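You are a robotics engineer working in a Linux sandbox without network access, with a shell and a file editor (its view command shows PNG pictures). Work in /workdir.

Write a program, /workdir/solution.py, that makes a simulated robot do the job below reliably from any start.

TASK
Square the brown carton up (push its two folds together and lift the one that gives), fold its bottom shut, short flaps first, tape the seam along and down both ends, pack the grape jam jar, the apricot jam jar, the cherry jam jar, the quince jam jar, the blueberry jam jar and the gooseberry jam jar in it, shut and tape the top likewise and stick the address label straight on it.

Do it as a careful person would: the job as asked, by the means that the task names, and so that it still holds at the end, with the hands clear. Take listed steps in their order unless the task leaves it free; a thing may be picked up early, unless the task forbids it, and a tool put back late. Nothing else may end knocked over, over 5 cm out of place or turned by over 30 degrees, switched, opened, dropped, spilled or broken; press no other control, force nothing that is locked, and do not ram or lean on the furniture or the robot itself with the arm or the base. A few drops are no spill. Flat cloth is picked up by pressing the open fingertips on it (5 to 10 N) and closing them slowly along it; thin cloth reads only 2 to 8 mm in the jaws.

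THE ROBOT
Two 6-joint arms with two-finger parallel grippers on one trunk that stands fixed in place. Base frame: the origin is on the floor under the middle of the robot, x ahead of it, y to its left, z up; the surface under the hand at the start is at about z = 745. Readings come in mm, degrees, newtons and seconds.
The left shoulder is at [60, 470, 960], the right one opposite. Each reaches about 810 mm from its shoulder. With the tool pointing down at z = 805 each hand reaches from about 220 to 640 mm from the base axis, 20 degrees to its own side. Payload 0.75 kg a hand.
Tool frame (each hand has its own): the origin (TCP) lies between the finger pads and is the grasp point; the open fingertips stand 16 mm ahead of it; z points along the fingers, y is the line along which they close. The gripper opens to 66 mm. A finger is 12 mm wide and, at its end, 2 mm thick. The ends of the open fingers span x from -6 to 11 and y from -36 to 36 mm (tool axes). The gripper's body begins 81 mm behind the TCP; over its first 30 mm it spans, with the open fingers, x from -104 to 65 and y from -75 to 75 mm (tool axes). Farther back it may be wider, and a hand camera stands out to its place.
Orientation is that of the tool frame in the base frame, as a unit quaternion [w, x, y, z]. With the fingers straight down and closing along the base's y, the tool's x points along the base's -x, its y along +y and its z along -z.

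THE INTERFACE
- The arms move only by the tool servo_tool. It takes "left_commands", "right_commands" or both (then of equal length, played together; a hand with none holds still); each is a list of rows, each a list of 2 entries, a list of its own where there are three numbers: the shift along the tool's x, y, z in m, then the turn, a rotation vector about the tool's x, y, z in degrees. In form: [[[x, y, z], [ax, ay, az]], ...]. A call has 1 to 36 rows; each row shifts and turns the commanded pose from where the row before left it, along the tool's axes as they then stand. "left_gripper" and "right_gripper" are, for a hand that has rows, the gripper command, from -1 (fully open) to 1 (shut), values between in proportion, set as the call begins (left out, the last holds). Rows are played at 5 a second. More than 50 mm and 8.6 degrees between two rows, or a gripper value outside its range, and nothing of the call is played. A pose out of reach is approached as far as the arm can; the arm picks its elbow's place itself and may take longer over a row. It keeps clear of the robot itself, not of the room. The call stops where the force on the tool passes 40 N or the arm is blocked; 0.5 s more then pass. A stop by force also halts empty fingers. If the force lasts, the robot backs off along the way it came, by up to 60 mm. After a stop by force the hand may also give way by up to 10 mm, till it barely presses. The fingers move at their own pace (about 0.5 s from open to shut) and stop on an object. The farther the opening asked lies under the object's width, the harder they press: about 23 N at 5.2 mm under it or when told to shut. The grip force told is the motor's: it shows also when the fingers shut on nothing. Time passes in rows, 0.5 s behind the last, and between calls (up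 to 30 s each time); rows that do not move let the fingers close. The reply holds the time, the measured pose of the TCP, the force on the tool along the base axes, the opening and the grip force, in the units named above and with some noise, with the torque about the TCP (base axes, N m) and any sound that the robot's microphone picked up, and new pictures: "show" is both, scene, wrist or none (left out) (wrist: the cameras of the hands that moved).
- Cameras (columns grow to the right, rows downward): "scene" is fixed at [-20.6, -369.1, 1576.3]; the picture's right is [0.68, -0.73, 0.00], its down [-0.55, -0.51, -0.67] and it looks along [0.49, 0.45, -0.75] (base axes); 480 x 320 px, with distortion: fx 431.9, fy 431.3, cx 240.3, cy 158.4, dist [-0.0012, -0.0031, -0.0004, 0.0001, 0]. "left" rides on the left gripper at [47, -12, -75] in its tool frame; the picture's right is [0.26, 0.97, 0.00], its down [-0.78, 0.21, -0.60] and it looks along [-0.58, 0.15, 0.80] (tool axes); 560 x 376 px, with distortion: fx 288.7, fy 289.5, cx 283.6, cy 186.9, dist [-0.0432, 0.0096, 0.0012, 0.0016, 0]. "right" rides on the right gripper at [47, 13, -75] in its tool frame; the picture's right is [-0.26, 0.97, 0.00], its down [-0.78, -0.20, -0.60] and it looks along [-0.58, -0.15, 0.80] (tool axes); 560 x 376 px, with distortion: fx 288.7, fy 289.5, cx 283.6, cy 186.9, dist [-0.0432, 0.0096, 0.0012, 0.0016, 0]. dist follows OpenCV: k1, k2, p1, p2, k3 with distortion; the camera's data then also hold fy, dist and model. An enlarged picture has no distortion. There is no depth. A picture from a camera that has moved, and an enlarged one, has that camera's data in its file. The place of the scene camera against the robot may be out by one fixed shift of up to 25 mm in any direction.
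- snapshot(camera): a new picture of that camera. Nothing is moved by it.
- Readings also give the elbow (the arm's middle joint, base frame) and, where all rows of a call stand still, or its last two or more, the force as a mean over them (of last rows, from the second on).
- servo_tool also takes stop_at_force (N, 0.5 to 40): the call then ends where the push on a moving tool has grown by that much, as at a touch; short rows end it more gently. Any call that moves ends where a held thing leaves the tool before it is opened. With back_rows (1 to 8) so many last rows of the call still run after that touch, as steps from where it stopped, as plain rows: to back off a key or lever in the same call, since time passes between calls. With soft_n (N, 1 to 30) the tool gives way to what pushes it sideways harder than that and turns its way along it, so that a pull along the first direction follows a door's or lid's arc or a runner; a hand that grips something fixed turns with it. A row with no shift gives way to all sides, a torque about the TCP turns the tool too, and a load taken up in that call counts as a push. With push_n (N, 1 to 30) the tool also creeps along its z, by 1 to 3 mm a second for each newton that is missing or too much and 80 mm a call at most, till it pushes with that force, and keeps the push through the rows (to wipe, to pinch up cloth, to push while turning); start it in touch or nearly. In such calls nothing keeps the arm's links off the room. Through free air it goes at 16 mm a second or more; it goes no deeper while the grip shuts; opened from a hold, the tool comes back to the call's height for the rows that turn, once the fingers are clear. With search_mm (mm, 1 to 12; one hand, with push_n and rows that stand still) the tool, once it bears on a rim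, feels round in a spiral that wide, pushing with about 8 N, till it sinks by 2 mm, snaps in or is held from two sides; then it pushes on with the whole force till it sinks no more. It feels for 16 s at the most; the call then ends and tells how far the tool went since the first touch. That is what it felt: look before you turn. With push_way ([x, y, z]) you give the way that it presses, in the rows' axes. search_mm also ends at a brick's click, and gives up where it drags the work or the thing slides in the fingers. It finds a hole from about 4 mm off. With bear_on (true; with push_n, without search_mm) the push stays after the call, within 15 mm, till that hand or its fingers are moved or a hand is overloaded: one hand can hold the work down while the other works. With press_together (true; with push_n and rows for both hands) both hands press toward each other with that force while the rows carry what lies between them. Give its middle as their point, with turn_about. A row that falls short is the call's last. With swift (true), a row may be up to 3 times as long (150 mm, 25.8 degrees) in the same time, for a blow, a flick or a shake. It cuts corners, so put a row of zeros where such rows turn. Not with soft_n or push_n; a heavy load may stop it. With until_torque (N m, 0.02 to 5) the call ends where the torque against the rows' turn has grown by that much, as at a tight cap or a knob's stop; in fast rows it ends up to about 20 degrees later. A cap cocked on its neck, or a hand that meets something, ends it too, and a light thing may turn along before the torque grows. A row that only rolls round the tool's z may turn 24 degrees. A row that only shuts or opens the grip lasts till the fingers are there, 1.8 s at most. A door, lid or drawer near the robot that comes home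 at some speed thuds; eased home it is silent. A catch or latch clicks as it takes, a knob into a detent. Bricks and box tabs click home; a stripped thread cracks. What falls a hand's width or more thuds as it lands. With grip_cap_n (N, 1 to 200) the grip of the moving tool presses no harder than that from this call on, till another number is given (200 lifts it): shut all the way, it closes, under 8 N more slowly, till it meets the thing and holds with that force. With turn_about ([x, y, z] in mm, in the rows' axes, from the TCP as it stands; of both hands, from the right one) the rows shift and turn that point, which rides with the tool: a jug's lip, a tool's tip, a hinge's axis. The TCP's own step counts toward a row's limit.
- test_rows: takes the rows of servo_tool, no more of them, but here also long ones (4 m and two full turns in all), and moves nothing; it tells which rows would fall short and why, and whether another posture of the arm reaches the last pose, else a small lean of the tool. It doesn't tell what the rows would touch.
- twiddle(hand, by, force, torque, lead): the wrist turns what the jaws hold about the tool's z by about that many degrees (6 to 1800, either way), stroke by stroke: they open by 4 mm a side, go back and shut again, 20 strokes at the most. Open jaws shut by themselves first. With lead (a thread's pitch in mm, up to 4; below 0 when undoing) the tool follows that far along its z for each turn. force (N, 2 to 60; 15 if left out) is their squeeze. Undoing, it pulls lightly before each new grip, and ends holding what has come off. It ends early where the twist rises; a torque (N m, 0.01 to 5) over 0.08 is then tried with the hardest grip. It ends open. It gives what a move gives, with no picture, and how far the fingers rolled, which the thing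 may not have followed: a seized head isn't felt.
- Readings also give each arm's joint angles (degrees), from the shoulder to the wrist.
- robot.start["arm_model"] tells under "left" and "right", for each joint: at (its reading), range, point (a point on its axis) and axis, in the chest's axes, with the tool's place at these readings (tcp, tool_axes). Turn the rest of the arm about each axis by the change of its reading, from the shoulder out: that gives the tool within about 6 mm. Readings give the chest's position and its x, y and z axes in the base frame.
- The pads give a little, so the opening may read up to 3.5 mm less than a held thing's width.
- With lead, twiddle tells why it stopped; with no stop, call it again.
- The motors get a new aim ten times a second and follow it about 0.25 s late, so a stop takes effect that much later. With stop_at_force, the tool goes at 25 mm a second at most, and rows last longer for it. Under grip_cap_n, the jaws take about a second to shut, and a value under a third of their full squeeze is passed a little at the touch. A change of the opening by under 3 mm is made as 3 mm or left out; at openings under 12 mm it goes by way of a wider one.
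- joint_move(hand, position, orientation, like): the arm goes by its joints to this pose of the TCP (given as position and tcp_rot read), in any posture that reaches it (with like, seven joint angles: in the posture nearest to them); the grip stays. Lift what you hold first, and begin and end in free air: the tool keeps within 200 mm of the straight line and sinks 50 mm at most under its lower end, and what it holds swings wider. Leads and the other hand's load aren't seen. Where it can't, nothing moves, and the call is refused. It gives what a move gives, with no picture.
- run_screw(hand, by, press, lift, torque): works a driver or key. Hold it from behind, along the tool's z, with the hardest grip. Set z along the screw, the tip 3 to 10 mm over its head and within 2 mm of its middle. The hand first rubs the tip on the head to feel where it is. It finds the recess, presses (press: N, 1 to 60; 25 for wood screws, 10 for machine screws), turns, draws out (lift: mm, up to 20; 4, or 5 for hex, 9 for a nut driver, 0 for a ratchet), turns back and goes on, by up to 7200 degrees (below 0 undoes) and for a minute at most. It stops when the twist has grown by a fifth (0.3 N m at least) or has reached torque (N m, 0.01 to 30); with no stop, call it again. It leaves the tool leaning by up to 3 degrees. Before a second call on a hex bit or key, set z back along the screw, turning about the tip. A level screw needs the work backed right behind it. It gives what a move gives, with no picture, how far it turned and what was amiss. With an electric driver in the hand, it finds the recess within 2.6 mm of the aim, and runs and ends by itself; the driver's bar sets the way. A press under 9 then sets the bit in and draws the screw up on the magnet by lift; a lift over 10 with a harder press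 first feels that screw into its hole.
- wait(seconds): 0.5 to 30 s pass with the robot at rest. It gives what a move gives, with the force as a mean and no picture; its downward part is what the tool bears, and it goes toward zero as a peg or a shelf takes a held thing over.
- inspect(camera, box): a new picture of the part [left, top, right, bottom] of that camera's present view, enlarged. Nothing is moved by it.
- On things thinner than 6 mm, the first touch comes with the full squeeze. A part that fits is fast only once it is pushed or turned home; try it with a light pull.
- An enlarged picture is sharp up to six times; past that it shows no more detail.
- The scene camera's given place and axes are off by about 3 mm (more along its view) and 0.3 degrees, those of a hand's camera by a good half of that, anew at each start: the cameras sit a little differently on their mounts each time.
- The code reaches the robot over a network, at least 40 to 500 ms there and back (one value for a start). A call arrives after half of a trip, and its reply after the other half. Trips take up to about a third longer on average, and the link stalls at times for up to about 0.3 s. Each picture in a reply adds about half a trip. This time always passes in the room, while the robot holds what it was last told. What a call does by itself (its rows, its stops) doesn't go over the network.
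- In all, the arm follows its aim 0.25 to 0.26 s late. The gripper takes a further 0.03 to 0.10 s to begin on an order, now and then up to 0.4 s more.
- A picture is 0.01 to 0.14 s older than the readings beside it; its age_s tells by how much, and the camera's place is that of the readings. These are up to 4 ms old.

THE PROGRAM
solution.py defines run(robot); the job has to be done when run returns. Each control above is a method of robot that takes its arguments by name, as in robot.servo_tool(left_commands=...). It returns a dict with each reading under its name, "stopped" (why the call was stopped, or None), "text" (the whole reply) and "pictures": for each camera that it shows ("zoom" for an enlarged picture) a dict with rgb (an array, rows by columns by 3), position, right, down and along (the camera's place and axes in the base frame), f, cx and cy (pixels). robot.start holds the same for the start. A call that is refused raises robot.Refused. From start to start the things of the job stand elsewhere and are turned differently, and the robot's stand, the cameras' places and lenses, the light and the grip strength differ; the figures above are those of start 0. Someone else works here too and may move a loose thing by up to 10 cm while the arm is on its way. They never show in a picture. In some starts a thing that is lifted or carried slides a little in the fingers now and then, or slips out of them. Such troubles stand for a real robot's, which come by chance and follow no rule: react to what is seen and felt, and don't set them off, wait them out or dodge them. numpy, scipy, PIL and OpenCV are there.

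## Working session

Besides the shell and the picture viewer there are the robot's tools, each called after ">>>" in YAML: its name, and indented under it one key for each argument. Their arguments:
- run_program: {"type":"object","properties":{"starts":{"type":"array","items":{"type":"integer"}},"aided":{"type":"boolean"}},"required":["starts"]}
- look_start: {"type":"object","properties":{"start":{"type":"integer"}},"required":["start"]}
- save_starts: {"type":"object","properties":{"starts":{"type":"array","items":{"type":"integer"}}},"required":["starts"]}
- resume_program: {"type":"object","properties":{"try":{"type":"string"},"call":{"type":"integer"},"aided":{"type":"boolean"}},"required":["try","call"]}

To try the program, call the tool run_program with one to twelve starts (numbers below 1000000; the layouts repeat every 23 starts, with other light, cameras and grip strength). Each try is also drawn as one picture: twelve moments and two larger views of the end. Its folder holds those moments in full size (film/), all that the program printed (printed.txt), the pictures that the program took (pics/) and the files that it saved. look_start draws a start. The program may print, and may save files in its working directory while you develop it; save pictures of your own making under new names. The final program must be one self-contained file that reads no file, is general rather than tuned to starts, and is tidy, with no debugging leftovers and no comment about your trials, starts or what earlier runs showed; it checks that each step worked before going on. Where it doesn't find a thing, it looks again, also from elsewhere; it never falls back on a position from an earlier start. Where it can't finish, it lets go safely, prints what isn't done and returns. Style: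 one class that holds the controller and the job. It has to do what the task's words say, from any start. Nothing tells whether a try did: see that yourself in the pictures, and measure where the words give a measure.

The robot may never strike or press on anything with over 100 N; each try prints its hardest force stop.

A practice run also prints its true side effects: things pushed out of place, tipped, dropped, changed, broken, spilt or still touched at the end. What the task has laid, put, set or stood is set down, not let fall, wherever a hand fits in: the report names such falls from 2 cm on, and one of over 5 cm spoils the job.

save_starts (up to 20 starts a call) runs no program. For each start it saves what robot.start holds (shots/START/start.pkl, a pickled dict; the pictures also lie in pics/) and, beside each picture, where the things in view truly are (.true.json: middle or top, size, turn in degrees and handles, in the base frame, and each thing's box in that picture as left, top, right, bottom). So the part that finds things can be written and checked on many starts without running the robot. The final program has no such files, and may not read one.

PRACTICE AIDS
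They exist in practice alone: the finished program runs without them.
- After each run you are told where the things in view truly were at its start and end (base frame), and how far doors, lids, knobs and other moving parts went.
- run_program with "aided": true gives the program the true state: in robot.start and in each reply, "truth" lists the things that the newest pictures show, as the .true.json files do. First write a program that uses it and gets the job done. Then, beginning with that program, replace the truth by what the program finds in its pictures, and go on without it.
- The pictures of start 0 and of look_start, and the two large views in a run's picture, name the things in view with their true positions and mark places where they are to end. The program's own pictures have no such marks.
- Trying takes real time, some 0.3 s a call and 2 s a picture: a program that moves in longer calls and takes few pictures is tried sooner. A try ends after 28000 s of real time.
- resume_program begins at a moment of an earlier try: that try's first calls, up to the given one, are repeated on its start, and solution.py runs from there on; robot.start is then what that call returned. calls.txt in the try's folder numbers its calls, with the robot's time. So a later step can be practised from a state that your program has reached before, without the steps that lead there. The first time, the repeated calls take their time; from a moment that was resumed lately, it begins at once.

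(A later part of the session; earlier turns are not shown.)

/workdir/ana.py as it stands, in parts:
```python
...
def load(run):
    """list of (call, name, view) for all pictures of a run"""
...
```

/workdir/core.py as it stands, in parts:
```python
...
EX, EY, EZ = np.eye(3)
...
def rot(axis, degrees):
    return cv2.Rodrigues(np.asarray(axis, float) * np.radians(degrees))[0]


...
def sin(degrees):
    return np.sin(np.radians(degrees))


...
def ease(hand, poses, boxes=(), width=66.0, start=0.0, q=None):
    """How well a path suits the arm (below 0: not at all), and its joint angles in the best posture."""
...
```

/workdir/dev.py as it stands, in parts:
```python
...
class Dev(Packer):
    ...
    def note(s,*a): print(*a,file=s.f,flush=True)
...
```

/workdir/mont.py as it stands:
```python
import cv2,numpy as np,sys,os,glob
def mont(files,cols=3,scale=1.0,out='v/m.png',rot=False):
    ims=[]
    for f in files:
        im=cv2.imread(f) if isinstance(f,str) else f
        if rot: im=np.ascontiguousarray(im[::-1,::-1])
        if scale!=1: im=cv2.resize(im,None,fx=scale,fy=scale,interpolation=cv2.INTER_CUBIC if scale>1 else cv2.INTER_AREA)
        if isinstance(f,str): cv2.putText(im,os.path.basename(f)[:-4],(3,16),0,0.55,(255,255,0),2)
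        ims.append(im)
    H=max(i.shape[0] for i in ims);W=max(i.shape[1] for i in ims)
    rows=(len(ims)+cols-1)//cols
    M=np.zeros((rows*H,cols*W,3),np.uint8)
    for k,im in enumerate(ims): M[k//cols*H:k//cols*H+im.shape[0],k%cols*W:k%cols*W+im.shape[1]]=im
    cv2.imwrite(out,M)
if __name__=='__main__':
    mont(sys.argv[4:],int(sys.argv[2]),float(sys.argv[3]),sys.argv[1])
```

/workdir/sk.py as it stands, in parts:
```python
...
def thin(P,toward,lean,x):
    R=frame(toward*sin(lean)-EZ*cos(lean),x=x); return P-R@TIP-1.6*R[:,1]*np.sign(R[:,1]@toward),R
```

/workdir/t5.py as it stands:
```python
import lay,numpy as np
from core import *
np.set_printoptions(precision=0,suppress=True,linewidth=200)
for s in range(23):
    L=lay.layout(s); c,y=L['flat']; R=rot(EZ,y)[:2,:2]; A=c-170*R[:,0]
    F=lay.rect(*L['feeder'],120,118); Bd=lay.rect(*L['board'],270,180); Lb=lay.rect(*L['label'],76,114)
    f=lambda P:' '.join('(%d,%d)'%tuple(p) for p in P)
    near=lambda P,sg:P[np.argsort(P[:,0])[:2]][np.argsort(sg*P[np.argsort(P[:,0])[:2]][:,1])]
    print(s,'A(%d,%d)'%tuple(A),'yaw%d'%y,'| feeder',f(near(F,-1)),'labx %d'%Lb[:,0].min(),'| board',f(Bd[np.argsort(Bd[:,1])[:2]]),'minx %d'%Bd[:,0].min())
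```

```bash
cd /workdir; cat dev.py sk.py gun.py e19.py mk.sh show.sh
```

```text
import pickle, traceback, copy, time, os, glob
np.set_printoptions(precision=1,suppress=True,linewidth=250)
class Dev(Packer):
    SKIP=('robot','last','f','LOG','ST','n','picked')
    def __init__(s,robot):
        s.f=open('log.txt','w'); s.LOG=[]; s.ST={}; s.n=0; s.T={}
        super().__init__(robot); s.scene=robot.start['pictures'].get('scene'); s.absorb(robot.start)
        if 'RESUME' in globals():
            n,S=pickle.load(open('/workdir/runs/'+RESUME[0]+'/st.pkl','rb'))[RESUME[1]]; s.__dict__.update(S); s.n=n
    def absorb(s,r):
        for t in r.get('truth') or []: s.T[t['name'].replace('brown carton ','')]=t
    def mark(s,name):
        s.ST[name]=(s.n,copy.deepcopy({k:v for k,v in s.__dict__.items() if k not in s.SKIP and not callable(v)})); pickle.dump(s.ST,open('st.pkl','wb')); s.note('MARK',name,'call',s.n)
    def note(s,*a): print(*a,file=s.f,flush=True)
    def call(s,tool,**a):
        r=super().call(tool,**a); s.n+=1; s.absorb(r)
        s.LOG.append((s.n,tool,{k:v for k,v in a.items() if 'commands' not in k},r,dict(s.q),dict(s.offset),dict(s.mount))); return r
    def rep(s,tag,hands,r,want):
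        o=f"{s.n} {tag} t{s.last['t']:.0f}"
        for h in hands:
            p,R=s.measured(h); o+=f" |{h[0]} {p.round()} e{(p-want[h][0]).round(1)} r{np.linalg.norm(rotvec(R@want[h][1].T)):.0f} F{np.array(r[h+'_ft_force']).round()} w{r[h+'_gripper_width']:.0f}"
        if r.get('stopped'): o+=' STOP '+r['stopped'][:130]
        for k in r:
            if k not in('text','truth','pictures','stopped','t','arm_model') and not k.startswith(('left_','right_','chest','left joints','right joints','stopped in')): o+=f' [{k}: {r[k]}]'
        o=o.replace('. ',' ').replace('.]',']').replace('-0 ','0 ').replace('-0]','0]')
        while '  ' in o: o=o.replace('  ',' ')
        s.note(o.replace('[ ','['))
    def play(s,paths,*a,**k):
        for h,v in paths.items():
            if s.track(h,v,s.q[h]) is None:
                q=s.q[h]
                for i,(p,R) in enumerate(v):
                    q2=ik(h,p,R,q)
                    if q2 is None or margin(q2-s.offset[h])<1.5: s.note('UNREACH',h,i,len(v),p,q,q2); break
                    q=q2
        r=super().play(paths,*a,**k); s.rep('play',paths,r,{h:v[-1] if v else s.aim(h) for h,v in paths.items()}); return r
    def swing(s,h,q):
        r=super().swing(h,q); s.rep('swing',[h],r,{h:fk(h,q)}); 
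        if abs(s.read_joints(h)+s.offset[h]-q).max()>5: s.note('   POSTURE',q,s.read_joints(h))
        return r
    def obstacles(s): return s.fixed+s.extra
    def world(s,start):
        import sys; sys.path.insert(0,'/workdir'); import lay; L=lay.layout(start)
        f=lambda k,lo,hi: block(lo,hi,vec(*L[k][0],745),rot(EZ,L[k][1]))
        s.fixed=[PLATFORM,block((0,-900,700),(900,900,745)),f('feeder',(-60,-84,0),(60,59,76)),f('board',(-135,-90,0),(135,90,10)),f('board',(-117,-72,0),(117,72,68)),block((0,-300,0),(20,300,400),vec(640,0,745),rot(EY,20))]; s.extra=[]
    def carton(s):
        """middle, axes from the truth of the front wall and a flap"""
        r=s.call('snapshot',camera='scene'); s.state(r=r); T={t['name'].replace('brown carton ',''):t for t in r['truth']}
        W={k:vec(*T[n]['centre']) for k,n in(('f','brown carton'),('k','back wall'),('l','left wall'),('r','right wall')) if n in T}
        Z=-vec(*[T[n] for n in('back wall','left wall','right wall') if n in T][0]['axis'])
        if 'f' in W and 'k' in W: M=(W['f']+W['k'])/2; X=np.cross(W['f']-W['k'],Z)
        else: M=(W['l']+W['r'])/2; X=W['r']-W['l']
        return M,frame(Z,x=X)
    def state(s,cam='scene',r=None):
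        if r is None: r=s.call('snapshot',camera=cam)
        o=''
        for t in sorted(r.get('truth') or [],key=lambda t:t['name']):
            n=t['name'].replace('brown carton ','')
            if 'now' in t and (abs(t['now'])<0.6 or n=='back wall' and 'left wall' in str(r['truth'])): continue
            if 'now' in t: o+=f" {''.join(w[0] for w in n.split()) if n[0]!='b' else 'k'+''.join(w[0] for w in n.split()[1:])}={t['now']:g}"
            elif n in('brown carton','red tape gun','inside') or 'tape' in n: o+=f" {n[-6:]}:{[int(x) for x in t.get('centre',t.get('top'))]} y{t.get('yaw')} t{t.get('tilt')}"
        s.note('   STATE',o); return r
    def zoom(s,P,half,cam='scene',c=None):
        c=c or s.scene
        X=np.array([c['right'],c['down'],c['along']])@(np.array(P,float)-c['position']); u=c['cx']+c['f']*X[0]/X[2]; v=c['cy']+c['f']*X[1]/X[2]; w=c['f']*half/X[2]
        h_,w_=c['rgb'].shape[:2]
        r=s.call('inspect',camera=cam,box=[int(max(0,u-1.5*w)),int(max(0,v-w)),int(min(w_,u+1.5*w)),int(min(h_,v+w))]); s.state(r=r); return r
    def cached_cal(s,start):
        for h,v in zip(HANDS,pickle.load(open('/workdir/cal.pkl','rb'))[start]):
            s.offset[h],s.mount[h]=v[:6],v[6:]; s.resync(h)
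def run(robot):
    b=Dev(robot)
    try: job(b)
    except Exception: b.note(traceback.format_exc()); print('EXC')
    pickle.dump(b.LOG,open('log.pkl','wb'))
def heading(az,el,x=None,y=None): return frame(rot(EZ,az)@rot(EY,el)@EX,x=x,y=y)
def wzoom(b,hand,P,half):
    """enlarged wrist picture round base point P"""
    p,R=b.measured(hand); sg=-SIDE[hand]
    C=p+R@(vec(47,-12*sg,-75)+b.mount[hand][:3]); A=R@np.array([[.26*sg,.97,0],[-.78,.2*sg,-.6],[-.58,.15*sg,.8]]).T
    X=(vec(*P)-C)@A; u=283.6+289*X[0]/X[2]; v=187+289*X[1]/X[2]; w=289*half/X[2]
    return b.call('inspect',camera=hand,box=[int(max(0,u-1.5*w)),int(max(0,v-w)),int(min(560,u+1.5*w)),int(min(376,v+w))])
def tip(d,P,t,x):
    t=np.radians(t); z=d*np.sin(t)-EZ*np.cos(t); R=frame(z,x=x); return P-16*z,R
def both(b,l,r,step=30,**k): return b.play({'left':b.line(b.aim('left'),l,step),'right':b.line(b.aim('right'),r,step)},**k)
def cam_at(hand,P,dist,az,el):
    """tool pose with the camera dist from P, looking along azimuth az, el degrees down; P lies 18 deg above the picture's middle"""
    d=rot(EZ,az)@rot(EY,el)@EX
    R=down(az,-(90-el)+20); return vec(*P)-dist*d-R@vec(47,-12*(1 if hand=='left' else -1),-75),R
WALLS=('front','right','back','left')
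def cmodel(A,R,th):
    """per wall: middle, way, inner normal. R columns: u (A to D), w (to the top), n"""
    u,w,n=R.T; s=u*cos(th)+n*sin(th); P=[A,A+200*u,A+200*u+140*s,A+140*s,A]; out={}
    for k,name in enumerate(WALLS):
        d=unit(P[k+1]-P[k]); m=np.cross(d,w); out[name]=((P[k]+P[k+1])/2-1.75*m,d,m,P[k],P[k+1])
    return out
def cfit(b,cams=('scene',),say=True,r=None):
    T={}
    for cam in ([None] if r else [])+list(cams if not r else ()):
        for t in (r if cam is None else b.call('snapshot',camera=cam)).get('truth') or []: T[t['name'].replace('brown carton ','')]=t
    fl={n:t for n,t in T.items() if n.endswith('flap')}
    def res(x):
        R=rot(x[3:6],1); M=cmodel(x[:3],R,x[6]); o=[]
        for n,t in T.items():
            if n=='brown carton': o+=list(M['front'][0]-t['centre'])
            elif n.endswith('wall'): o+=list(M[n.split()[0]][0]-t['centre'])+list(30*(-R[:,1]-t['axis']))+[2*((180-x[6] if n[0]=='b' else x[6])-t['now'])]
            elif n in fl:
                c,d,m,_,_=M[n.split()[0]]; sg=1 if 'top' in n else -1; h=48.5 if n[0] in 'fb' else 44.5; pv=c+sg*h*R[:,1]
                o+=list(pv-t['pivot'])+list(0.5*(pv+35.5*(sg*R[:,1]*cos(t['now'])+m*sin(t['now']))-t['centre']))+list(30*(sg*d-t['axis']))
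        return np.array(o)
    if len(res(np.zeros(7)))<12: b.note('   FIT few',list(T)); return getattr(b,'fit',None)
    s=min((least_squares(res,np.r_[300,0,750,v,th]) for v in ([0,0,0],[-90,0,0],[90,0,0],[0,0,100]) for th in(10,80)),key=lambda s:s.cost)
    R=rot(s.x[3:6],1); b.fit=s.x[:3],R,s.x[6]; b.flaps={**getattr(b,'flaps',{}),**{n:t['now'] for n,t in fl.items()}}
    if say: b.note('   FIT A',s.x[:3].round(1),'u',(np.degrees([np.arctan2(R[1,0],R[0,0]),np.arcsin(R[2,0])])).round(1),'w',R[:,1].round(2).tolist(),f'th {s.x[6]:.1f} rms {np.sqrt(np.mean(s.fun**2)):.1f}',' '.join(f"{n[0] if n[0]!='b' else 'k'}{n.split()[1][0]}={t['now']:.0f}" for n,t in sorted(fl.items()) if abs(t['now'])>0.9),[(n,t.get('centre')) for n,t in T.items() if 'tape' in n and 'gun' not in n] or '')
    return b.fit
def squeeze_pose(M,out,half,up,alpha,cam,over=0):
    R=frame(-(out*cos(alpha)+up*sin(alpha)),x=cam*up)
    return M+out*(half-over)-16*R[:,2]-(3+6*np.sign(R[:,0]@-out))*R[:,0],R
def carry(b,M0,A0,M1,A1,axis,spot,bottom=70,top=70,over=11):
    """axis: index of the squeezed local axis; spot: local contact offset"""
    half=(LONG,SHORT)[axis]; corners=skin(carton_boxes(np.zeros(3),np.eye(3),bottom,top)[0],999)
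    v=rotvec(A1@A0.T); n=max(4,int(np.linalg.norm(v)/5),int(np.linalg.norm(M1-M0)/15)); path=[(M0,A0)]
    for t in np.linspace(0,1,n+1):
        A=rot(v,t)@A0; M=M0+(M1-M0)*t; M[2]=745+12-(corners@A.T)[:,2].min(); path.append((M,A))
    path.append((M1+4*EZ,A1)); path.append((M1-2*EZ,A1))
    b.note('carton room',min(gaps(M+skin(carton_boxes(np.zeros(3),np.eye(3),bottom,top)[0],30)@A.T,b.fixed[:1]+b.fixed[2:]).min() for M,A in path))
    plan={}
    for hand in HANDS:
        o=np.eye(3)[axis]*np.sign((A0+A1)[1,axis])*-SIDE[hand]; best=(-999,)
        for alpha,rho,cam in itertools.product((15,25,35,45,55,65),range(-75,76,15),(1,-1)):
            up=rot(o,rho)@A0.T@EZ
            if (A1@up)[2]<0.2: continue
            f=lambda M,A,ov,up=up,alpha=alpha,cam=cam,o=o:squeeze_pose(M+A@spot,A@o,half,A@up,alpha,cam,ov)
            P=[f(M0,A0,-30)]+[f(M,A,0) for M,A in path[::2]]+[f(M1,A1,0),f(M1,A1,-30)]
            val,Q=ease(hand,P,b.fixed)
            if val>0: val=min(val,*[clearance(hand,q,carton_boxes(M,A,bottom,top),66,60)+15 for q,(M,A) in((Q[1],path[0]),)])
            if val>best[0]: best=(val,Q,f,alpha,rho,cam)
        plan[hand]=best; b.note(hand,best[0],best[3:],best[1][0],best[1][-1])
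    b.extra=carton_boxes(M0,A0,bottom,top)
    for hand in HANDS: b.travel(hand,plan[hand][1][0])
    f={h:plan[h][2] for h in HANDS}
    go=lambda L,step,turn=6,**k:b.play({h:b.line(b.aim(h),[f[h](*a) for a in L],step,turn) for h in HANDS},**k)
    go([(M0,A0,-8)],12,grips={h:66 for h in HANDS}); b.state(r=go([(M0,A0,over)],3,show='scene'))
    k=len(path)//2
    b.state(r=go([(M,A,over) for M,A in path[1:k]],20,show='scene'))
    b.state(r=go([(M,A,over) for M,A in path[k:]],20,show='scene'))
    go([(M1,A1,-5)],3); b.state(r=go([(M1,A1,-35)],10,show='scene'))
    b.extra=carton_boxes(M1,A1,bottom,top)
def hook_pose(P,ex,side,elev,tilt,turn,cam,width=66):
    """lowest inner tip corner of the far finger at P; the hand comes from the given side of the fold"""
    ey=np.cross(EZ,ex)*side
    m=unit(-ex*cos(turn)-ey*sin(turn))*cos(tilt)+EZ*sin(tilt)
    flat=unit(np.cross(EZ,m)); flat*=np.sign(flat@ey); up=np.cross(m,flat); up*=np.sign(up[2])
    back=flat*cos(elev)+up*sin(elev)
    y=m*cos(5)-back*sin(5); z=-(back*cos(5)+m*sin(5))
    R=frame(z,y=cam*y)
    return P-16*z+y*width/2+(6*np.sign(R[2,0])-3)*R[:,0],R
def stop_pose(P,yaw,lean):
    R=down(yaw,-lean); return P-16*R[:,2]+3*R[:,0]+12*sin(max(lean,0))*EZ,R
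def corners(side,width=66): return np.array([[3+x,side*width/2,16] for x in(-6,6)])
def claw(P,inward,side,elev,tilt,turn,cam,width=66):
    """inner pad of one finger faces `inward`; its leading tip corner is at P; the hand leans to `side` (a vector along the fold)"""
    m=(inward*cos(turn)+side*sin(turn))*cos(tilt)+EZ*sin(tilt)
    flat=unit(np.cross(EZ,m)); flat*=np.sign(flat@side); up=np.cross(m,flat); up*=np.sign(up[2])
    back=flat*cos(elev)+up*sin(elev)
    y=m*cos(5)-back*sin(5); R=frame(-(back*cos(5)+m*sin(5)),y=cam*y)
    C=corners(-cam,width)@R.T
    return P-C[np.argmax(C@inward)],R
def flat(b):
    b.state(); t=b.T['inside']; yaw=t['yaw']; Rc=rot(EZ,yaw); c=vec(*t['top'])+Rc@vec(70,42,0); c[2]=745
    b.extra=[block((-170,-119,0),(170,119,13),c,Rc)]; return c,yaw,Rc[:,0],Rc[:,1]
def prod(P,toward,lean,cam):
    """narrow side of the fingertips faces `toward`, leaning back; the leading tip corner is at P. cam=1: the hand camera leads"""
    R=frame(toward*sin(lean)-EZ*cos(lean),x=cam*toward)
    return P-R@(TIP+6*cam*EX),R
def thin(P,toward,lean,x):
    R=frame(toward*sin(lean)-EZ*cos(lean),x=x); return P-R@TIP-1.6*R[:,1]*np.sign(R[:,1]@toward),R
ROLLER=vec(230,-35,0)
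def gun_axes(s,psi):
    X=-np.cos(np.radians(psi))*EZ+np.sin(np.radians(psi))*s; Z=np.cross(EZ,s); return np.c_[X,np.cross(Z,X),Z]
def gstate(b,cam='scene'):
    b.T.pop('red tape gun',0); r=b.call('snapshot',camera=cam); g=b.T.get('red tape gun')
    if g:
        p,R=b.measured('right'); Rg=R@b.gR.T; o=p-Rg@b.gp
        b.note('   GUN handle err',(vec(*g['handles'][0])-o)@Rg,'centre',(vec(*g['centre'])-o)@Rg,g['yaw'],g['tilt'],[ (k,v) for k,v in g.items() if k not in('name','centre','size','yaw','tilt','foot_top_z','handles','box')],[t for t in r['truth'] if 'tape' in t['name'] and 'gun' not in t['name']])
RESUME=('040_start4','a')
def job(b):
    dz,dr=-3.2*EZ,-3.7*EZ
    c,yaw,ex,ey=flat(b); A=c-170*ex; B=c+170*ex
    g=lambda y,z:thin(A+90*ex-y*ey+z*EZ+dr,ey,45,-ex)
    f=lambda P,tilt=22:claw(P+dz-35*ey,-ex,ey,45,tilt,-12,1)
    def at(y,z,**k):
        b.move('right',g(y,z),step=2,**k); e=b.measured('right')[0]-b.aim('right')[0]; return z+e[2]
    b.go('right',g(145,30),g(100,0))
    b.move('right',g(140,10)); dr=dr+at(140,-4)*EZ; b.note('table',dr)
    at(140,5.5); at(126,5.5); b.settle('right',1)
    at(114,5.5); at(111,3); b.note('LANDED',at(108,-1))
    b.move('right',g(108,2),pushes={'right':-10*EZ}); A1,R,_=cfit(b); ex1=R[:,0]; c=A1+170*ex1; c[2]=745; B=c+170*ex1
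    b.move('left',f(B+10*ex+20*EZ),f(B+10*ex-1*EZ),step=4); b.mark('b')
    def arc(th,over=0,low=0): return c+(30+140*cos(th)-over+low*-cos(th))*ex1+((140-low)*sin(th))*EZ
    d=ex+0.28*ey
    cfit(b,r=b.move('left',f(arc(0,0)),step=3,show='scene',pushes={'left':-4*d}))
    cfit(b,r=b.move('left',f(arc(6)),f(arc(12)),step=4,show='scene'))
    if b.fit[2]<7: return
    cfit(b,r=b.move('right',g(100,2),step=3,show='scene',pushes={'right':-10*EZ+4*ey}))
    H=10; cfit(b,r=b.play({'right':[g(100,2)]*3,'left':[f(arc(12))]*3},pushes={'right':-25*EZ+H*d/2,'left':-H*d},show='scene'))
    for th in (18,25): cfit(b,r=b.move('left',f(arc(th,0,4)),step=4,show='scene'))
    if b.fit[2]<15: return
    b.mark('b2')
    for t0,t1 in ((30,45),(50,70),(75,85)): cfit(b,r=b.move('left',*[f(arc(th,-3,10)) for th in range(t0,t1+1,5)],step=12,show='scene'))
    b.mark('c')
    cfit(b,r=b.move('left',*[f(arc(th,-3,10)) for th in range(80,34,-5)],f(arc(35,-25,0)),step=15,pushes={'left':0*ex},show='scene'))
    b.move('right',g(100,10),g(140,30),pushes={'right':0*ex}); cfit(b); b.mark('d')
#!/bin/sh
cd /workdir; (sed '/^def run(robot)/,$d' core.py; cat dev.py "$@") > solution.py; python3 -m py_compile solution.py
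#!/bin/sh
# show.sh [cols] [scale] [glob]
rm -f /workdir/v/a.png; D=$(ls -dt /workdir/runs/* | head -1); echo $D; date +%H:%M; cut -c1-250 $D/log.txt | tail -${N:-60}; python3 /workdir/mont.py /workdir/v/a.png ${1:-3} ${2:-1} $(ls $D/pics/${3:-*zoom}.png | grep -v /000_) 2>/dev/null
```

View /workdir/start0/pics/000_scene.png

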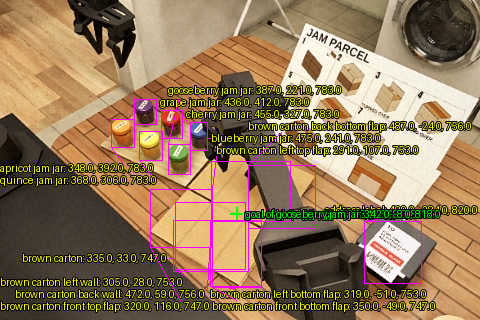

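```bash
cd /workdir; python3 t5.py; cat runs/046_start4/log.txt | cut -c1-220; python3 - <<'E'
import json
d=json.load(open('/workdir/shots/4/pics/000_scene.true.json')) if __import__('os').path.exists('/workdir/shots/4/pics/000_scene.true.json') else None
import glob
print(glob.glob('/workdir/shots/4/*'),glob.glob('/workdir/shots/4/pics/*'))
E
```

```text
0 A(236,15) yaw10 | feeder (457,-223) (454,-343) labx 431 | board (353,165) (528,204) minx 294
1 A(207,-49) yaw11 | feeder (414,-148) (401,-268) labx 380 | board (426,265) (314,406) minx 314
2 A(203,-59) yaw1 | feeder (362,-195) (385,-313) labx 342 | board (394,220) (645,318) minx 329
3 A(247,3) yaw-17 | feeder (465,-247) (438,-364) labx 419 | board (187,226) (457,233) minx 182
4 A(217,37) yaw0 | feeder (406,-117) (413,-237) labx 384 | board (368,239) (607,365) minx 284
5 A(197,-78) yaw-3 | feeder (414,-219) (351,-321) labx 342 | board (243,98) (499,184) minx 186
6 A(328,217) yaw-70 | feeder (434,-114) (431,-234) labx 408 | board (504,289) (272,427) minx 272
7 A(302,108) yaw-23 | feeder (524,-119) (458,-220) labx 450 | board (638,277) (372,325) minx 372
8 A(221,59) yaw-2 | feeder (379,-153) (397,-272) labx 358 | board (395,283) (574,303) minx 365
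9 A(349,212) yaw-94 | feeder (415,-176) (433,-295) labx 394 | board (512,242) (615,390) minx 290
10 A(281,40) yaw-6 | feeder (435,-111) (408,-228) labx 389 | board (570,194) (301,219) minx 301
11 A(211,22) yaw13 | feeder (459,-134) (424,-249) labx 408 | board (407,195) (567,278) minx 283
12 A(246,-92) yaw10 | feeder (444,-206) (462,-325) labx 423 | board (503,190) (340,268) minx 340
13 A(283,-81) yaw-7 | feeder (509,-290) (494,-409) labx 473 | board (546,75) (319,221) minx 319
14 A(279,-169) yaw8 | feeder (424,-294) (413,-413) labx 391 | board (437,78) (311,206) minx 311
15 A(249,-81) yaw-6 | feeder (377,-323) (410,-438) labx 360 | board (424,95) (264,177) minx 264
16 A(270,-29) yaw1 | feeder (397,-205) (442,-316) labx 383 | board (272,250) (529,333) minx 216
17 A(302,-51) yaw11 | feeder (541,-168) (528,-288) labx 507 | board (687,237) (417,250) minx 417
18 A(207,-11) yaw10 | feeder (426,-141) (393,-256) labx 376 | board (278,309) (542,369) minx 239
19 A(396,-153) yaw89 | feeder (451,-175) (451,-295) labx 427 | board (418,229) (660,348) minx 339
20 A(282,-45) yaw-10 | feeder (446,-245) (441,-365) labx 418 | board (581,205) (311,208) minx 311
21 A(294,-58) yaw3 | feeder (441,-202) (428,-322) labx 407 | board (335,96) (605,102) minx 331
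22 A(278,-96) yaw1 | feeder (479,-272) (506,-389) labx 460 | board (485,115) (314,171) minx 314
   STATE  carton:[289, 51, 747] y1.0 t0 inside:[290, 9, 819] y1.0 tNone lw=2 rw=2
30 swing t54 |r [287 -106 848] e[2.3 0.2 -3.4] r1 F[4 6 -6] w0
31 swing t56 |r [288 -105 786] e[3 1.5 4.4] r1 F[0 1 4] w0
32 play t57 |r [285 -102 761] e[0.3 -0.8 -0.6] r1 F[-1 -1 -1] w0
33 play t60 |r [290 -98 759] e[5.4 3.4 11.3] r3 F[-9 -8 15] w0
table [0.  0.  3.6]
34 play t64 |r [285 -102 763] e[0.1 -0.5 -1.3] r0 F[2 1 -1] w0
35 play t67 |r [284 -89 764] e[-0.9 -1.4 -0.3] r0 F[-2 -3 -1] w0
36 play t68 |r [286 -87 765] e[1 1 0.3] r1 F[2 3 -1] w0
37 play t70 |r [285 -87 765] e[0.4 0.3 0.4] r0 F[2 0 0] w0
38 play t73 |r [283 -77 764] e[-1.3 -1.3 -0.4] r0 F[-1 -3 3] w0
39 play t75 |r [285 -73 762] e[1 0 0.4] r0 F[1 -1 0] w0
40 play t77 |r [286 -67 762] e[1.5 2.3 4.5] r1 F[-2 0 2] w0
LANDED 3.5191729885606264
41 play t79 |r [284 -68 762] e[-0.6 1.4 1.3] r1 F[0 0 7] w0
   FIT A [189.8  51.7 748.9] u [ 0.8 -0.1] w [-0.01, 1.0, 0.0] th 2.1 rms 0.2  
43 play t84 |l [513 22 766] e[0.6 0 2.5] r0 F[2 -1 1] w66
MARK b call 43
44 play t86 |l [505 25 763] e[3.3 2.8 -2.3] r0 F[14 -6 -4] w66
   FIT A [188.1  50.7 748.9] u [ 1.4 -0.1] w [-0.02, 1.0, 0.0] th 2.1 rms 0.2  
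45 play t90 |l [481 10 790] e[-17.7 -12 -4.1] r2 F[-3 2 -2] w66
   FIT A [183.4  48.6 748.9] u [ 3.2 -0.1] w [-0.06, 1.0, 0.0] th 2.1 rms 0.2  
['/workdir/shots/4/start.pkl', '/workdir/shots/4/pics'] ['/workdir/shots/4/pics/000_scene.png', '/workdir/shots/4/pics/000_left.json', '/workdir/shots/4/pics/000_left.png', '/workdir/shots/4/pics/000_scene.json', '/workdir/shots/4/pics/000_scene.true.json', '/workdir/shots/4/pics/000_right.true.json', '/workdir/shots/4/pics/000_right.png', '/workdir/shots/4/pics/000_left.true.json', '/workdir/shots/4/pics/000_right.json']
```

```bash
cd /workdir; cat >> sk.py <<'E'
def choose(b,hand,options,make,boxes=None,width=66,start=60):
    boxes=b.fixed if boxes is None else boxes
    sc=[(min(ease(hand,make(*o),boxes,width,start)[0],12)-0.01*k,o) for k,o in enumerate(options)]
    val,o=max(sc,key=lambda t:t[0]); b.note('choose',hand,round(val,1),o); return o
def pin_pose(P,toward,az,cam,lean=45):
    t=rot(EZ,az)@toward
    return thin(P-6*abs(sin(az))*toward,t,lean,cam*np.cross(t,EZ))
E
python3 - <<'E'
s=open('/workdir/e19.py').read()
s=s.replace("    g=lambda y,z:thin(A+90*ex-y*ey+z*EZ+dr,ey,45,-ex)\n","""    o=choose(b,'right',[(a,k) for a in (0,-10,10,-20,20,-30,30) for k in (1,-1)],lambda a,k:[pin_pose(A+90*ex-y*ey,ey,a,k) for y in (140,100)],width=0)
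    g=lambda y,z:pin_pose(A+90*ex-y*ey+z*EZ+dr,ey,*o)
""")
open('/workdir/e19.py','w').write(s)
E
./mk.sh sk.py e19.py
```

```text
(no output)
```

>>> resume_program:
  try: "040_start4"
  call: 28
  aided: true

```text
start 4: the program ran to its end; ended at 102 s after 24 calls; force stops 0; side effects: jam carton front bottom is still touched; jam carton left bottom is still touched; picture: runs/047_start4/film.png
truly, at the start (base frame, mm): grape jam jar middle [544.0, 383.0, 783.0], turned 126.0 degrees; brown carton inside top [317.0, -5.0, 818.0], turned 0.0 degrees; apricot jam jar middle [503.0, 463.0, 783.0], turned 104.0 degrees; cherry jam jar middle [467.0, 342.0, 783.0], turned 138.0 degrees; quince jam jar middle [425.0, 422.0, 783.0], turned 113.0 degrees; blueberry jam jar middle [389.0, 301.0, 783.0], turned 118.0 degrees; gooseberry jam jar middle [347.0, 381.0, 783.0], turned 130.0 degrees; address label middle [443.0, -176.0, 820.0], turned -87.0 degrees; brown carton left wall middle [286.0, 37.0, 753.0], turned to 2.0 degrees (shut 90.0, open 0.0); brown carton left bottom flap middle [287.0, -43.0, 753.0], turned to 0.0 degrees (shut 90.0, open 0.0); brown carton left top flap middle [286.0, 116.0, 753.0], turned to 0.0 degrees (shut 90.0, open 0.0); brown carton front bottom flap middle [317.0, -47.0, 747.0], turned to 0.0 degrees (shut 90.0, open 0.0); brown carton front top flap middle [316.0, 121.0, 747.0], turned to 0.0 degrees (shut 90.0, open 0.0); brown carton back wall middle [456.0, 38.0, 756.0], turned to 178.0 degrees (shut 90.0, open 0.0); brown carton back bottom flap middle [457.0, -46.0, 756.0], turned to 0.0 degrees (shut 90.0, open 0.0); brown carton back top flap middle [456.0, 121.0, 756.0], turned to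 0.0 degrees (shut 90.0, open 0.0)
truly, at the end (base frame, mm): brown carton middle [278.0, 69.0, 747.0], turned -2.0 degrees; grape jam jar middle [544.0, 383.0, 783.0], turned 126.0 degrees; brown carton inside top [276.0, 27.0, 819.0], turned -2.0 degrees; cherry jam jar middle [467.0, 342.0, 783.0], turned 138.0 degrees; quince jam jar middle [425.0, 422.0, 783.0], turned 113.0 degrees; blueberry jam jar middle [389.0, 301.0, 783.0], turned 118.0 degrees; gooseberry jam jar middle [347.0, 381.0, 783.0], turned 130.0 degrees; address label middle [443.0, -176.0, 820.0], turned -87.0 degrees; brown carton front bottom flap middle [274.0, -14.0, 747.0], turned to -0.1 degrees (shut 90.0, open 0.0); brown carton left bottom flap middle [244.0, -9.0, 754.0], turned to -1.3 degrees (shut 90.0, open 0.0); brown carton back bottom flap middle [414.0, -20.0, 755.0], turned to 0.4 degrees (shut 90.0, open 0.0); brown carton right bottom flap middle [444.0, -18.0, 749.0], turned to -0.1 degrees (shut 90.0, open 0.0); brown carton back wall middle [417.0, 64.0, 756.0], turned to 178.0 degrees (shut 90.0, open 0.0); brown carton right wall middle [448.0, 62.0, 749.0], turned to 2.0 degrees (shut 90.0, open 0.0); brown carton left wall middle [248.0, 71.0, 753.0], turned to 2.0 degrees (shut 90.0, open 0.0); brown carton right top flap middle [451.0, 142.0, 749.0], turned to -0.0 degrees (shut 90.0, open 0.0)
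truly, parts that move: brown carton left wall turns from 90 (shut) to 0 (open) degrees: 2 at the start, 2 to 9.4 on the way, 2 at the end; brown carton left bottom flap turns from 90 (shut) to 0 (open) degrees: 0 at the start, -1.3 to 0 on the way, -1.3 at the end; brown carton left top flap turns from 90 (shut) to 0 (open) degrees: 0 at the start, 0 to 0 on the way, 0 at the end; brown carton front bottom flap turns from 90 (shut) to 0 (open) degrees: 0 at the start, -0.1 to 0 on the way, -0.1 at the end; brown carton front top flap turns from 90 (shut) to 0 (open) degrees: 0 at the start, 0 to 0 on the way, 0 at the end; brown carton back wall turns from 90 (shut) to 0 (open) degrees: 178 at the start, 170.6 to 178 on the way, 178 at the end; brown carton back bottom flap turns from 90 (shut) to 0 (open) degrees: 0 at the start, 0 to 0.4 on the way, 0.4 at the end; brown carton back top flap turns from 90 (shut) to 0 (open) degrees: 0 at the start, 0 to 0.4 on the way, 0.4 at the end
```

```bash
cd /workdir; ./show.sh 3 1 '*scene'
```

```text
/workdir/runs/047_start4
02:52
   STATE  carton:[289, 51, 747] y1.0 t0 inside:[290, 9, 819] y1.0 tNone lw=2 rw=2
choose right 10.4 (10, 1)
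30 swing t52 |r [281 -107 777] e[-0.1 1.5 -4.4] r1 F[3 6 -8] w0
31 play t54 |r [282 -104 761] e[1.3 -1.4 -0.7] r0 F[-1 1 -2] w0
32 play t57 |r [284 -103 752] e[2.8 0.3 4.9] r1 F[-1 -2 2] w0
table [ 0.   0.  -2.8]
33 play t60 |r [282 -104 759] e[1.2 -1.1 1 ] r0 F[1 0 -2] w0
34 play t63 |r [282 -89 760] e[1.1 0.4 2.1] r0 F[1 1 0] w0
35 play t64 |r [281 -90 757] e[-0.4 -0.7 -0.9] r0 F[1 0 -2] w0
36 play t66 |r [281 -88 760] e[0.5 0.8 2.1] r0 F[-2 -1 0] w0
37 play t68 |r [280 -89 758] e[-1.1 -0.5 0 ] r0 F[0 0 -2] w0
38 play t70 |r [280 -90 757] e[-1.1 -0.6 -1.2] r1 F[0 1 -2] w0
39 play t71 |r [282 -89 757] e[0.7 0.1 -0.8] r1 F[0 0 -2] w0
40 play t73 |r [280 -90 757] e[-0.6 -0.5 -1.2] r0 F[-2 0 -1] w0
41 play t76 |r [281 -77 759] e[-0.1 0.1 0.9] r0 F[0 1 1] w0
42 play t78 |r [281 -75 756] e[0 -0.8 0.4] r0 F[-2 -2 0] w0
43 play t80 |r [283 -73 756] e[1.9 -2.5 4.7] r0 F[2 2 -2] w0
LANDED 3.707323624642868
44 play t82 |r [281 -76 756] e[0.9 -5.1 1.2] r1 F[2 2 -3] w0 [right hand out of reach, approached as far as the arm can: row 4 (row 4: the arm would meet the robot's body; short by 3.0 mm and 0.0 degrees)]
   FIT A [187.3  61.5 748.9] u [-1.9 -0.1] w [0.03, 1.0, 0.0] th 2.1 rms 0.2  
46 play t86 |l [509 15 768] e[0 -1.2 4 ] r0 F[2 -2 1] w66
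MARK b call 46
47 play t88 |l [499 17 763] e[0.2 1 -1.9] r0 F[11 -4 -3] w66
   FIT A [183.1  60.8 748.8] u [-1.6 -0.1] w [0.03, 1.0, -0.0] th 2.1 rms 0.2  
48 play t92 |l [489 14 787] e[-6.8 -1.9 -6.9] r1 F[-1 2 -4] w66
   FIT A [174.3  58.4 748.9] u [-1.3 -0.1] w [0.02, 1.0, -0.0] th 9.5 rms 0.2  
49 play t94 |r [280 -70 758] e[-0.3 -6.9 3.3] r1 F[-2 -5 3] w0 [right hand out of reach, approached as far as the arm can: row 3 (row 3: the arm would meet the robot's body; short by 4.0 mm and 0.0 degrees)]
   FIT A [174.4  65.9 749.7] u [-2.2 -0.3] w [0.04, 1.0, 0.0] th 2.1 rms 0.2  
50 play t96 |r [286 -62 755] e[6 1.3 0.3] r1 F[-4 -4 12] w0 |l [462 -10 789] e[-34.4 -25.8 -5.2] r4 F[4 -3 -3] w66
   FIT A [177.9  73.6 748.9] u [-2.4 -0.1] w [0.04, 1.0, 0.0] th 2.1 rms 0.2 lb=-1 
51 play t99 |l [453 -10 801] e[-35.9 -25.9 -5.7] r5 F[7 -6 -4] w66
   FIT A [177.8  73.6 748.9] u [-2.4 -0.1] w [0.04, 1.0, -0.0] th 2.1 rms 0.2 lb=-1 
52 play t101 |l [446 -9 817] e[-36.5 -25.2 -5.9] r5 F[-2 1 -2] w66
   FIT A [177.8  73.6 748.9] u [-2.4 -0.1] w [0.04, 1.0, -0.0] th 2.1 rms 0.2 lb=-1 
```

```bash
cd /workdir; sed -i 's/^PLATFORM = .*/PLATFORM = block((-300, -700, 770), (188, 700, 845))/' core.py; ./mk.sh sk.py e19.py; sed -i "s/^    dz,dr=-3.2\*EZ,-3.7\*EZ/    b.world(4); dz,dr=-3.2*EZ,-3.7*EZ/" e19.py; ./mk.sh sk.py e19.py
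```

```text
(no output)
```

>>> resume_program:
  try: "040_start4"
  call: 28
  aided: true

```text
start 4: the program ran to its end; ended at 120 s after 30 calls; force stops 0; side effects: none; picture: runs/048_start4/film.png
truly, at the start (base frame, mm): grape jam jar middle [544.0, 383.0, 783.0], turned 126.0 degrees; brown carton inside top [317.0, -5.0, 818.0], turned 0.0 degrees; apricot jam jar middle [503.0, 463.0, 783.0], turned 104.0 degrees; cherry jam jar middle [467.0, 342.0, 783.0], turned 138.0 degrees; quince jam jar middle [425.0, 422.0, 783.0], turned 113.0 degrees; blueberry jam jar middle [389.0, 301.0, 783.0], turned 118.0 degrees; gooseberry jam jar middle [347.0, 381.0, 783.0], turned 130.0 degrees; address label middle [443.0, -176.0, 820.0], turned -87.0 degrees; brown carton left wall middle [286.0, 37.0, 753.0], turned to 2.0 degrees (shut 90.0, open 0.0); brown carton left bottom flap middle [287.0, -43.0, 753.0], turned to 0.0 degrees (shut 90.0, open 0.0); brown carton left top flap middle [286.0, 116.0, 753.0], turned to 0.0 degrees (shut 90.0, open 0.0); brown carton front bottom flap middle [317.0, -47.0, 747.0], turned to 0.0 degrees (shut 90.0, open 0.0); brown carton front top flap middle [316.0, 121.0, 747.0], turned to 0.0 degrees (shut 90.0, open 0.0); brown carton back wall middle [456.0, 38.0, 756.0], turned to 178.0 degrees (shut 90.0, open 0.0); brown carton back bottom flap middle [457.0, -46.0, 756.0], turned to 0.0 degrees (shut 90.0, open 0.0); brown carton back top flap middle [456.0, 121.0, 756.0], turned to 0.0 degrees (shut 90.0, open 0.0)
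truly, at the end (base frame, mm): brown carton middle [286.0, 59.0, 747.0], turned 0.0 degrees; grape jam jar middle [544.0, 383.0, 783.0], turned 126.0 degrees; brown carton inside top [286.0, 17.0, 819.0], turned 0.0 degrees; apricot jam jar middle [503.0, 463.0, 783.0], turned 104.0 degrees; cherry jam jar middle [467.0, 342.0, 783.0], turned 138.0 degrees; quince jam jar middle [425.0, 422.0, 783.0], turned 113.0 degrees; blueberry jam jar middle [389.0, 301.0, 783.0], turned 118.0 degrees; gooseberry jam jar middle [347.0, 381.0, 783.0], turned 130.0 degrees; address label middle [443.0, -176.0, 820.0], turned -87.0 degrees; brown carton front bottom flap middle [286.0, -25.0, 747.0], turned to -0.0 degrees (shut 90.0, open 0.0); brown carton left bottom flap middle [239.0, -21.0, 794.0], turned to 0.6 degrees (shut 90.0, open 0.0); brown carton right wall middle [441.0, 59.0, 791.0], turned to 39.1 degrees (shut 90.0, open 0.0); brown carton right bottom flap middle [441.0, -21.0, 791.0], turned to -0.1 degrees (shut 90.0, open 0.0); brown carton back wall middle [394.0, 59.0, 839.0], turned to 140.9 degrees (shut 90.0, open 0.0); brown carton back bottom flap middle [394.0, -25.0, 839.0], turned to 0.4 degrees (shut 90.0, open 0.0); brown carton right top flap middle [442.0, 139.0, 791.0], turned to -1.6 degrees (shut 90.0, open 0.0)
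truly, parts that move: brown carton left wall turns from 90 (shut) to 0 (open) degrees: 2 at the start, 2 to 48.8 on the way, 39.2 at the end; brown carton left bottom flap turns from 90 (shut) to 0 (open) degrees: 0 at the start, -1.6 to 0.6 on the way, 0.6 at the end; brown carton left top flap turns from 90 (shut) to 0 (open) degrees: 0 at the start, 0 to 0 on the way, 0 at the end; brown carton front bottom flap turns from 90 (shut) to 0 (open) degrees: 0 at the start, 0 to 3.1 on the way, -0 at the end; brown carton front top flap turns from 90 (shut) to 0 (open) degrees: 0 at the start, 0 to 0 on the way, 0 at the end; brown carton back wall turns from 90 (shut) to 0 (open) degrees: 178 at the start, 84.3 to 178 on the way, 140.9 at the end; brown carton back bottom flap turns from 90 (shut) to 0 (open) degrees: 0 at the start, 0 to 0.4 on the way, 0.4 at the end; brown carton back top flap turns from 90 (shut) to 0 (open) degrees: 0 at the start, 0 to 4.5 on the way, 3.2 at the end
```

```bash
cd /workdir; ./show.sh 3 1 '*scene'
```

```text
/workdir/runs/048_start4
02:55
   STATE  carton:[289, 51, 747] y1.0 t0 inside:[290, 9, 819] y1.0 tNone lw=2 rw=2
choose right 7.4 (-10, -1)
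30 swing t54 |r [277 -141 865] e[-0.4 2.1 -1.9] r1 F[5 7 -4] w0
31 swing t56 |r [284 -110 784] e[0.7 -1.9 2.2] r0 F[-2 -5 6] w0
32 play t58 |r [285 -103 762] e[2.6 -0.5 0.3] r0 F[2 2 0] w0
33 play t60 |r [286 -103 752] e[2.8 0.1 4.9] r1 F[-3 -6 6] w0
table [ 0.   0.  -2.8]
34 play t63 |r [283 -105 756] e[0.3 -2.1 -1.7] r0 F[2 0 -3] w0
35 play t66 |r [285 -89 757] e[2.5 -0.4 -0.3] r0 F[2 2 0] w0
36 play t68 |r [281 -90 756] e[-1.8 -0.9 -1.7] r0 F[1 2 -2] w0
37 play t70 |r [283 -90 757] e[0.3 -1 -0.5] r0 F[1 -1 -2] w0
38 play t71 |r [281 -88 758] e[-1.7 0.6 -0.3] r0 F[2 2 -1] w0
39 play t73 |r [283 -88 759] e[0.2 1.2 1.5] r1 F[1 2 -2] w0
40 play t75 |r [282 -90 758] e[0 -0.6 0.1] r1 F[0 -2 -3] w0
41 play t78 |r [283 -79 756] e[0.8 -1.9 -1.6] r0 F[0 0 -2] w0
42 play t80 |r [282 -75 756] e[0.1 -1 0.5] r0 F[-1 -1 0] w0
43 play t82 |r [285 -72 755] e[2.4 -0.6 4.1] r0 F[-2 -4 2] w0
LANDED 3.07462154144946
44 play t84 |r [283 -71 756] e[0.4 0 1.3] r0 F[0 1 4] w0
   FIT A [190.3  61.7 748.9] u [-1.3 -0.1] w [0.02, 1.0, -0.0] th 2.1 rms 0.2  
46 play t88 |l [514 19 766] e[1.8 -0.4 2.1] r0 F[6 -3 -1] w66
MARK b call 46
47 play t90 |l [504 21 763] e[1.7 1.7 -1.9] r1 F[9 -2 -2] w66
   FIT A [187.7  61.1 748.8] u [-0.6 -0.1] w [0.01, 1.0, -0.0] th 2.2 rms 0.2  
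48 play t94 |l [500 22 790] e[0.7 2.3 -4.4] r1 F[0 4 -3] w66
   FIT A [186.4  60.5 749. ] u [-0.3 -0.1] w [0.0, 1.0, -0.0] th 12.9 rms 0.2  
49 play t96 |r [283 -63 755] e[0.5 0.2 1.1] r0 F[-1 -7 7] w0
   FIT A [186.2  60.9 748.8] u [-0.2 -0.1] w [0.0, 1.0, -0.0] th 13.0 rms 0.2 lb=-2 
50 play t99 |r [283 -64 755] e[0.5 -0.6 0.3] r0 F[-5 -3 14] w0 |l [500 20 791] e[0.4 0.9 -3.4] r0 F[10 4 -2] w66
   FIT A [186.2  61.  748.8] u [-0.3 -0.1] w [0.0, 1.0, -0.0] th 12.9 rms 0.2 lb=-2 
51 play t101 |l [495 20 808] e[3.4 0.7 1.1] r1 F[14 -1 -1] w66
   FIT A [186.1  60.9 749.3] u [-0.3 -0.1] w [0.01, 1.0, 0.0] th 20.1 rms 0.2  
52 play t104 |l [487 19 827] e[1.2 -0.9 5 ] r1 F[5 6 1] w66
   FIT A [186.1  60.9 750. ] u [-0.2 -0. ] w [0.0, 1.0, 0.03] th 28.6 rms 0.2 fb=1 
MARK b2 call 52
53 play t107 |l [457 17 866] e[-0.2 -3.5 9 ] r2 F[6 2 4] w66
   FIT A [186.1  60.9 750.1] u [-0.3 -0. ] w [0.01, 1.0, 0.03] th 48.8 rms 0.2 fb=2 
54 play t109 |l [400 12 898] e[-10.1 -9.5 10.9] r2 F[5 3 7] w66
   FIT A [186.1  60.9 751.2] u [-0.3  0. ] w [0.01, 1.0, 0.05] th 76.3 rms 0.2 kt=4 fb=3 rb=-1 
55 play t112 |l [354 9 897] e[-22.8 -13.1 2.7] r3 F[0 4 2] w66
   FIT A [186.1  60.8 750.1] u [-0.3 -0. ] w [0.01, 1.0, 0.03] th 95.8 rms 0.2 kt=3 fb=2 
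MARK c call 55
56 play t116 |l [503 20 847] e[0.8 0.5 1.6] r0 F[-7 6 0] w66
   FIT A [186.1  60.9 748.4] u [-0.3  0.1] w [0.0, 1.0, -0.0] th 39.2 rms 0.2  
57 play t119 |r [282 -101 782] e[-0.9 1.5 0 ] r1 F[-1 2 -1] w0
   FIT A [185.8  59.4 748.6] u [-0.1 -0. ] w [0.0, 1.0, -0.0] th 39.2 rms 0.2 rt=-2 
MARK d call 58
```

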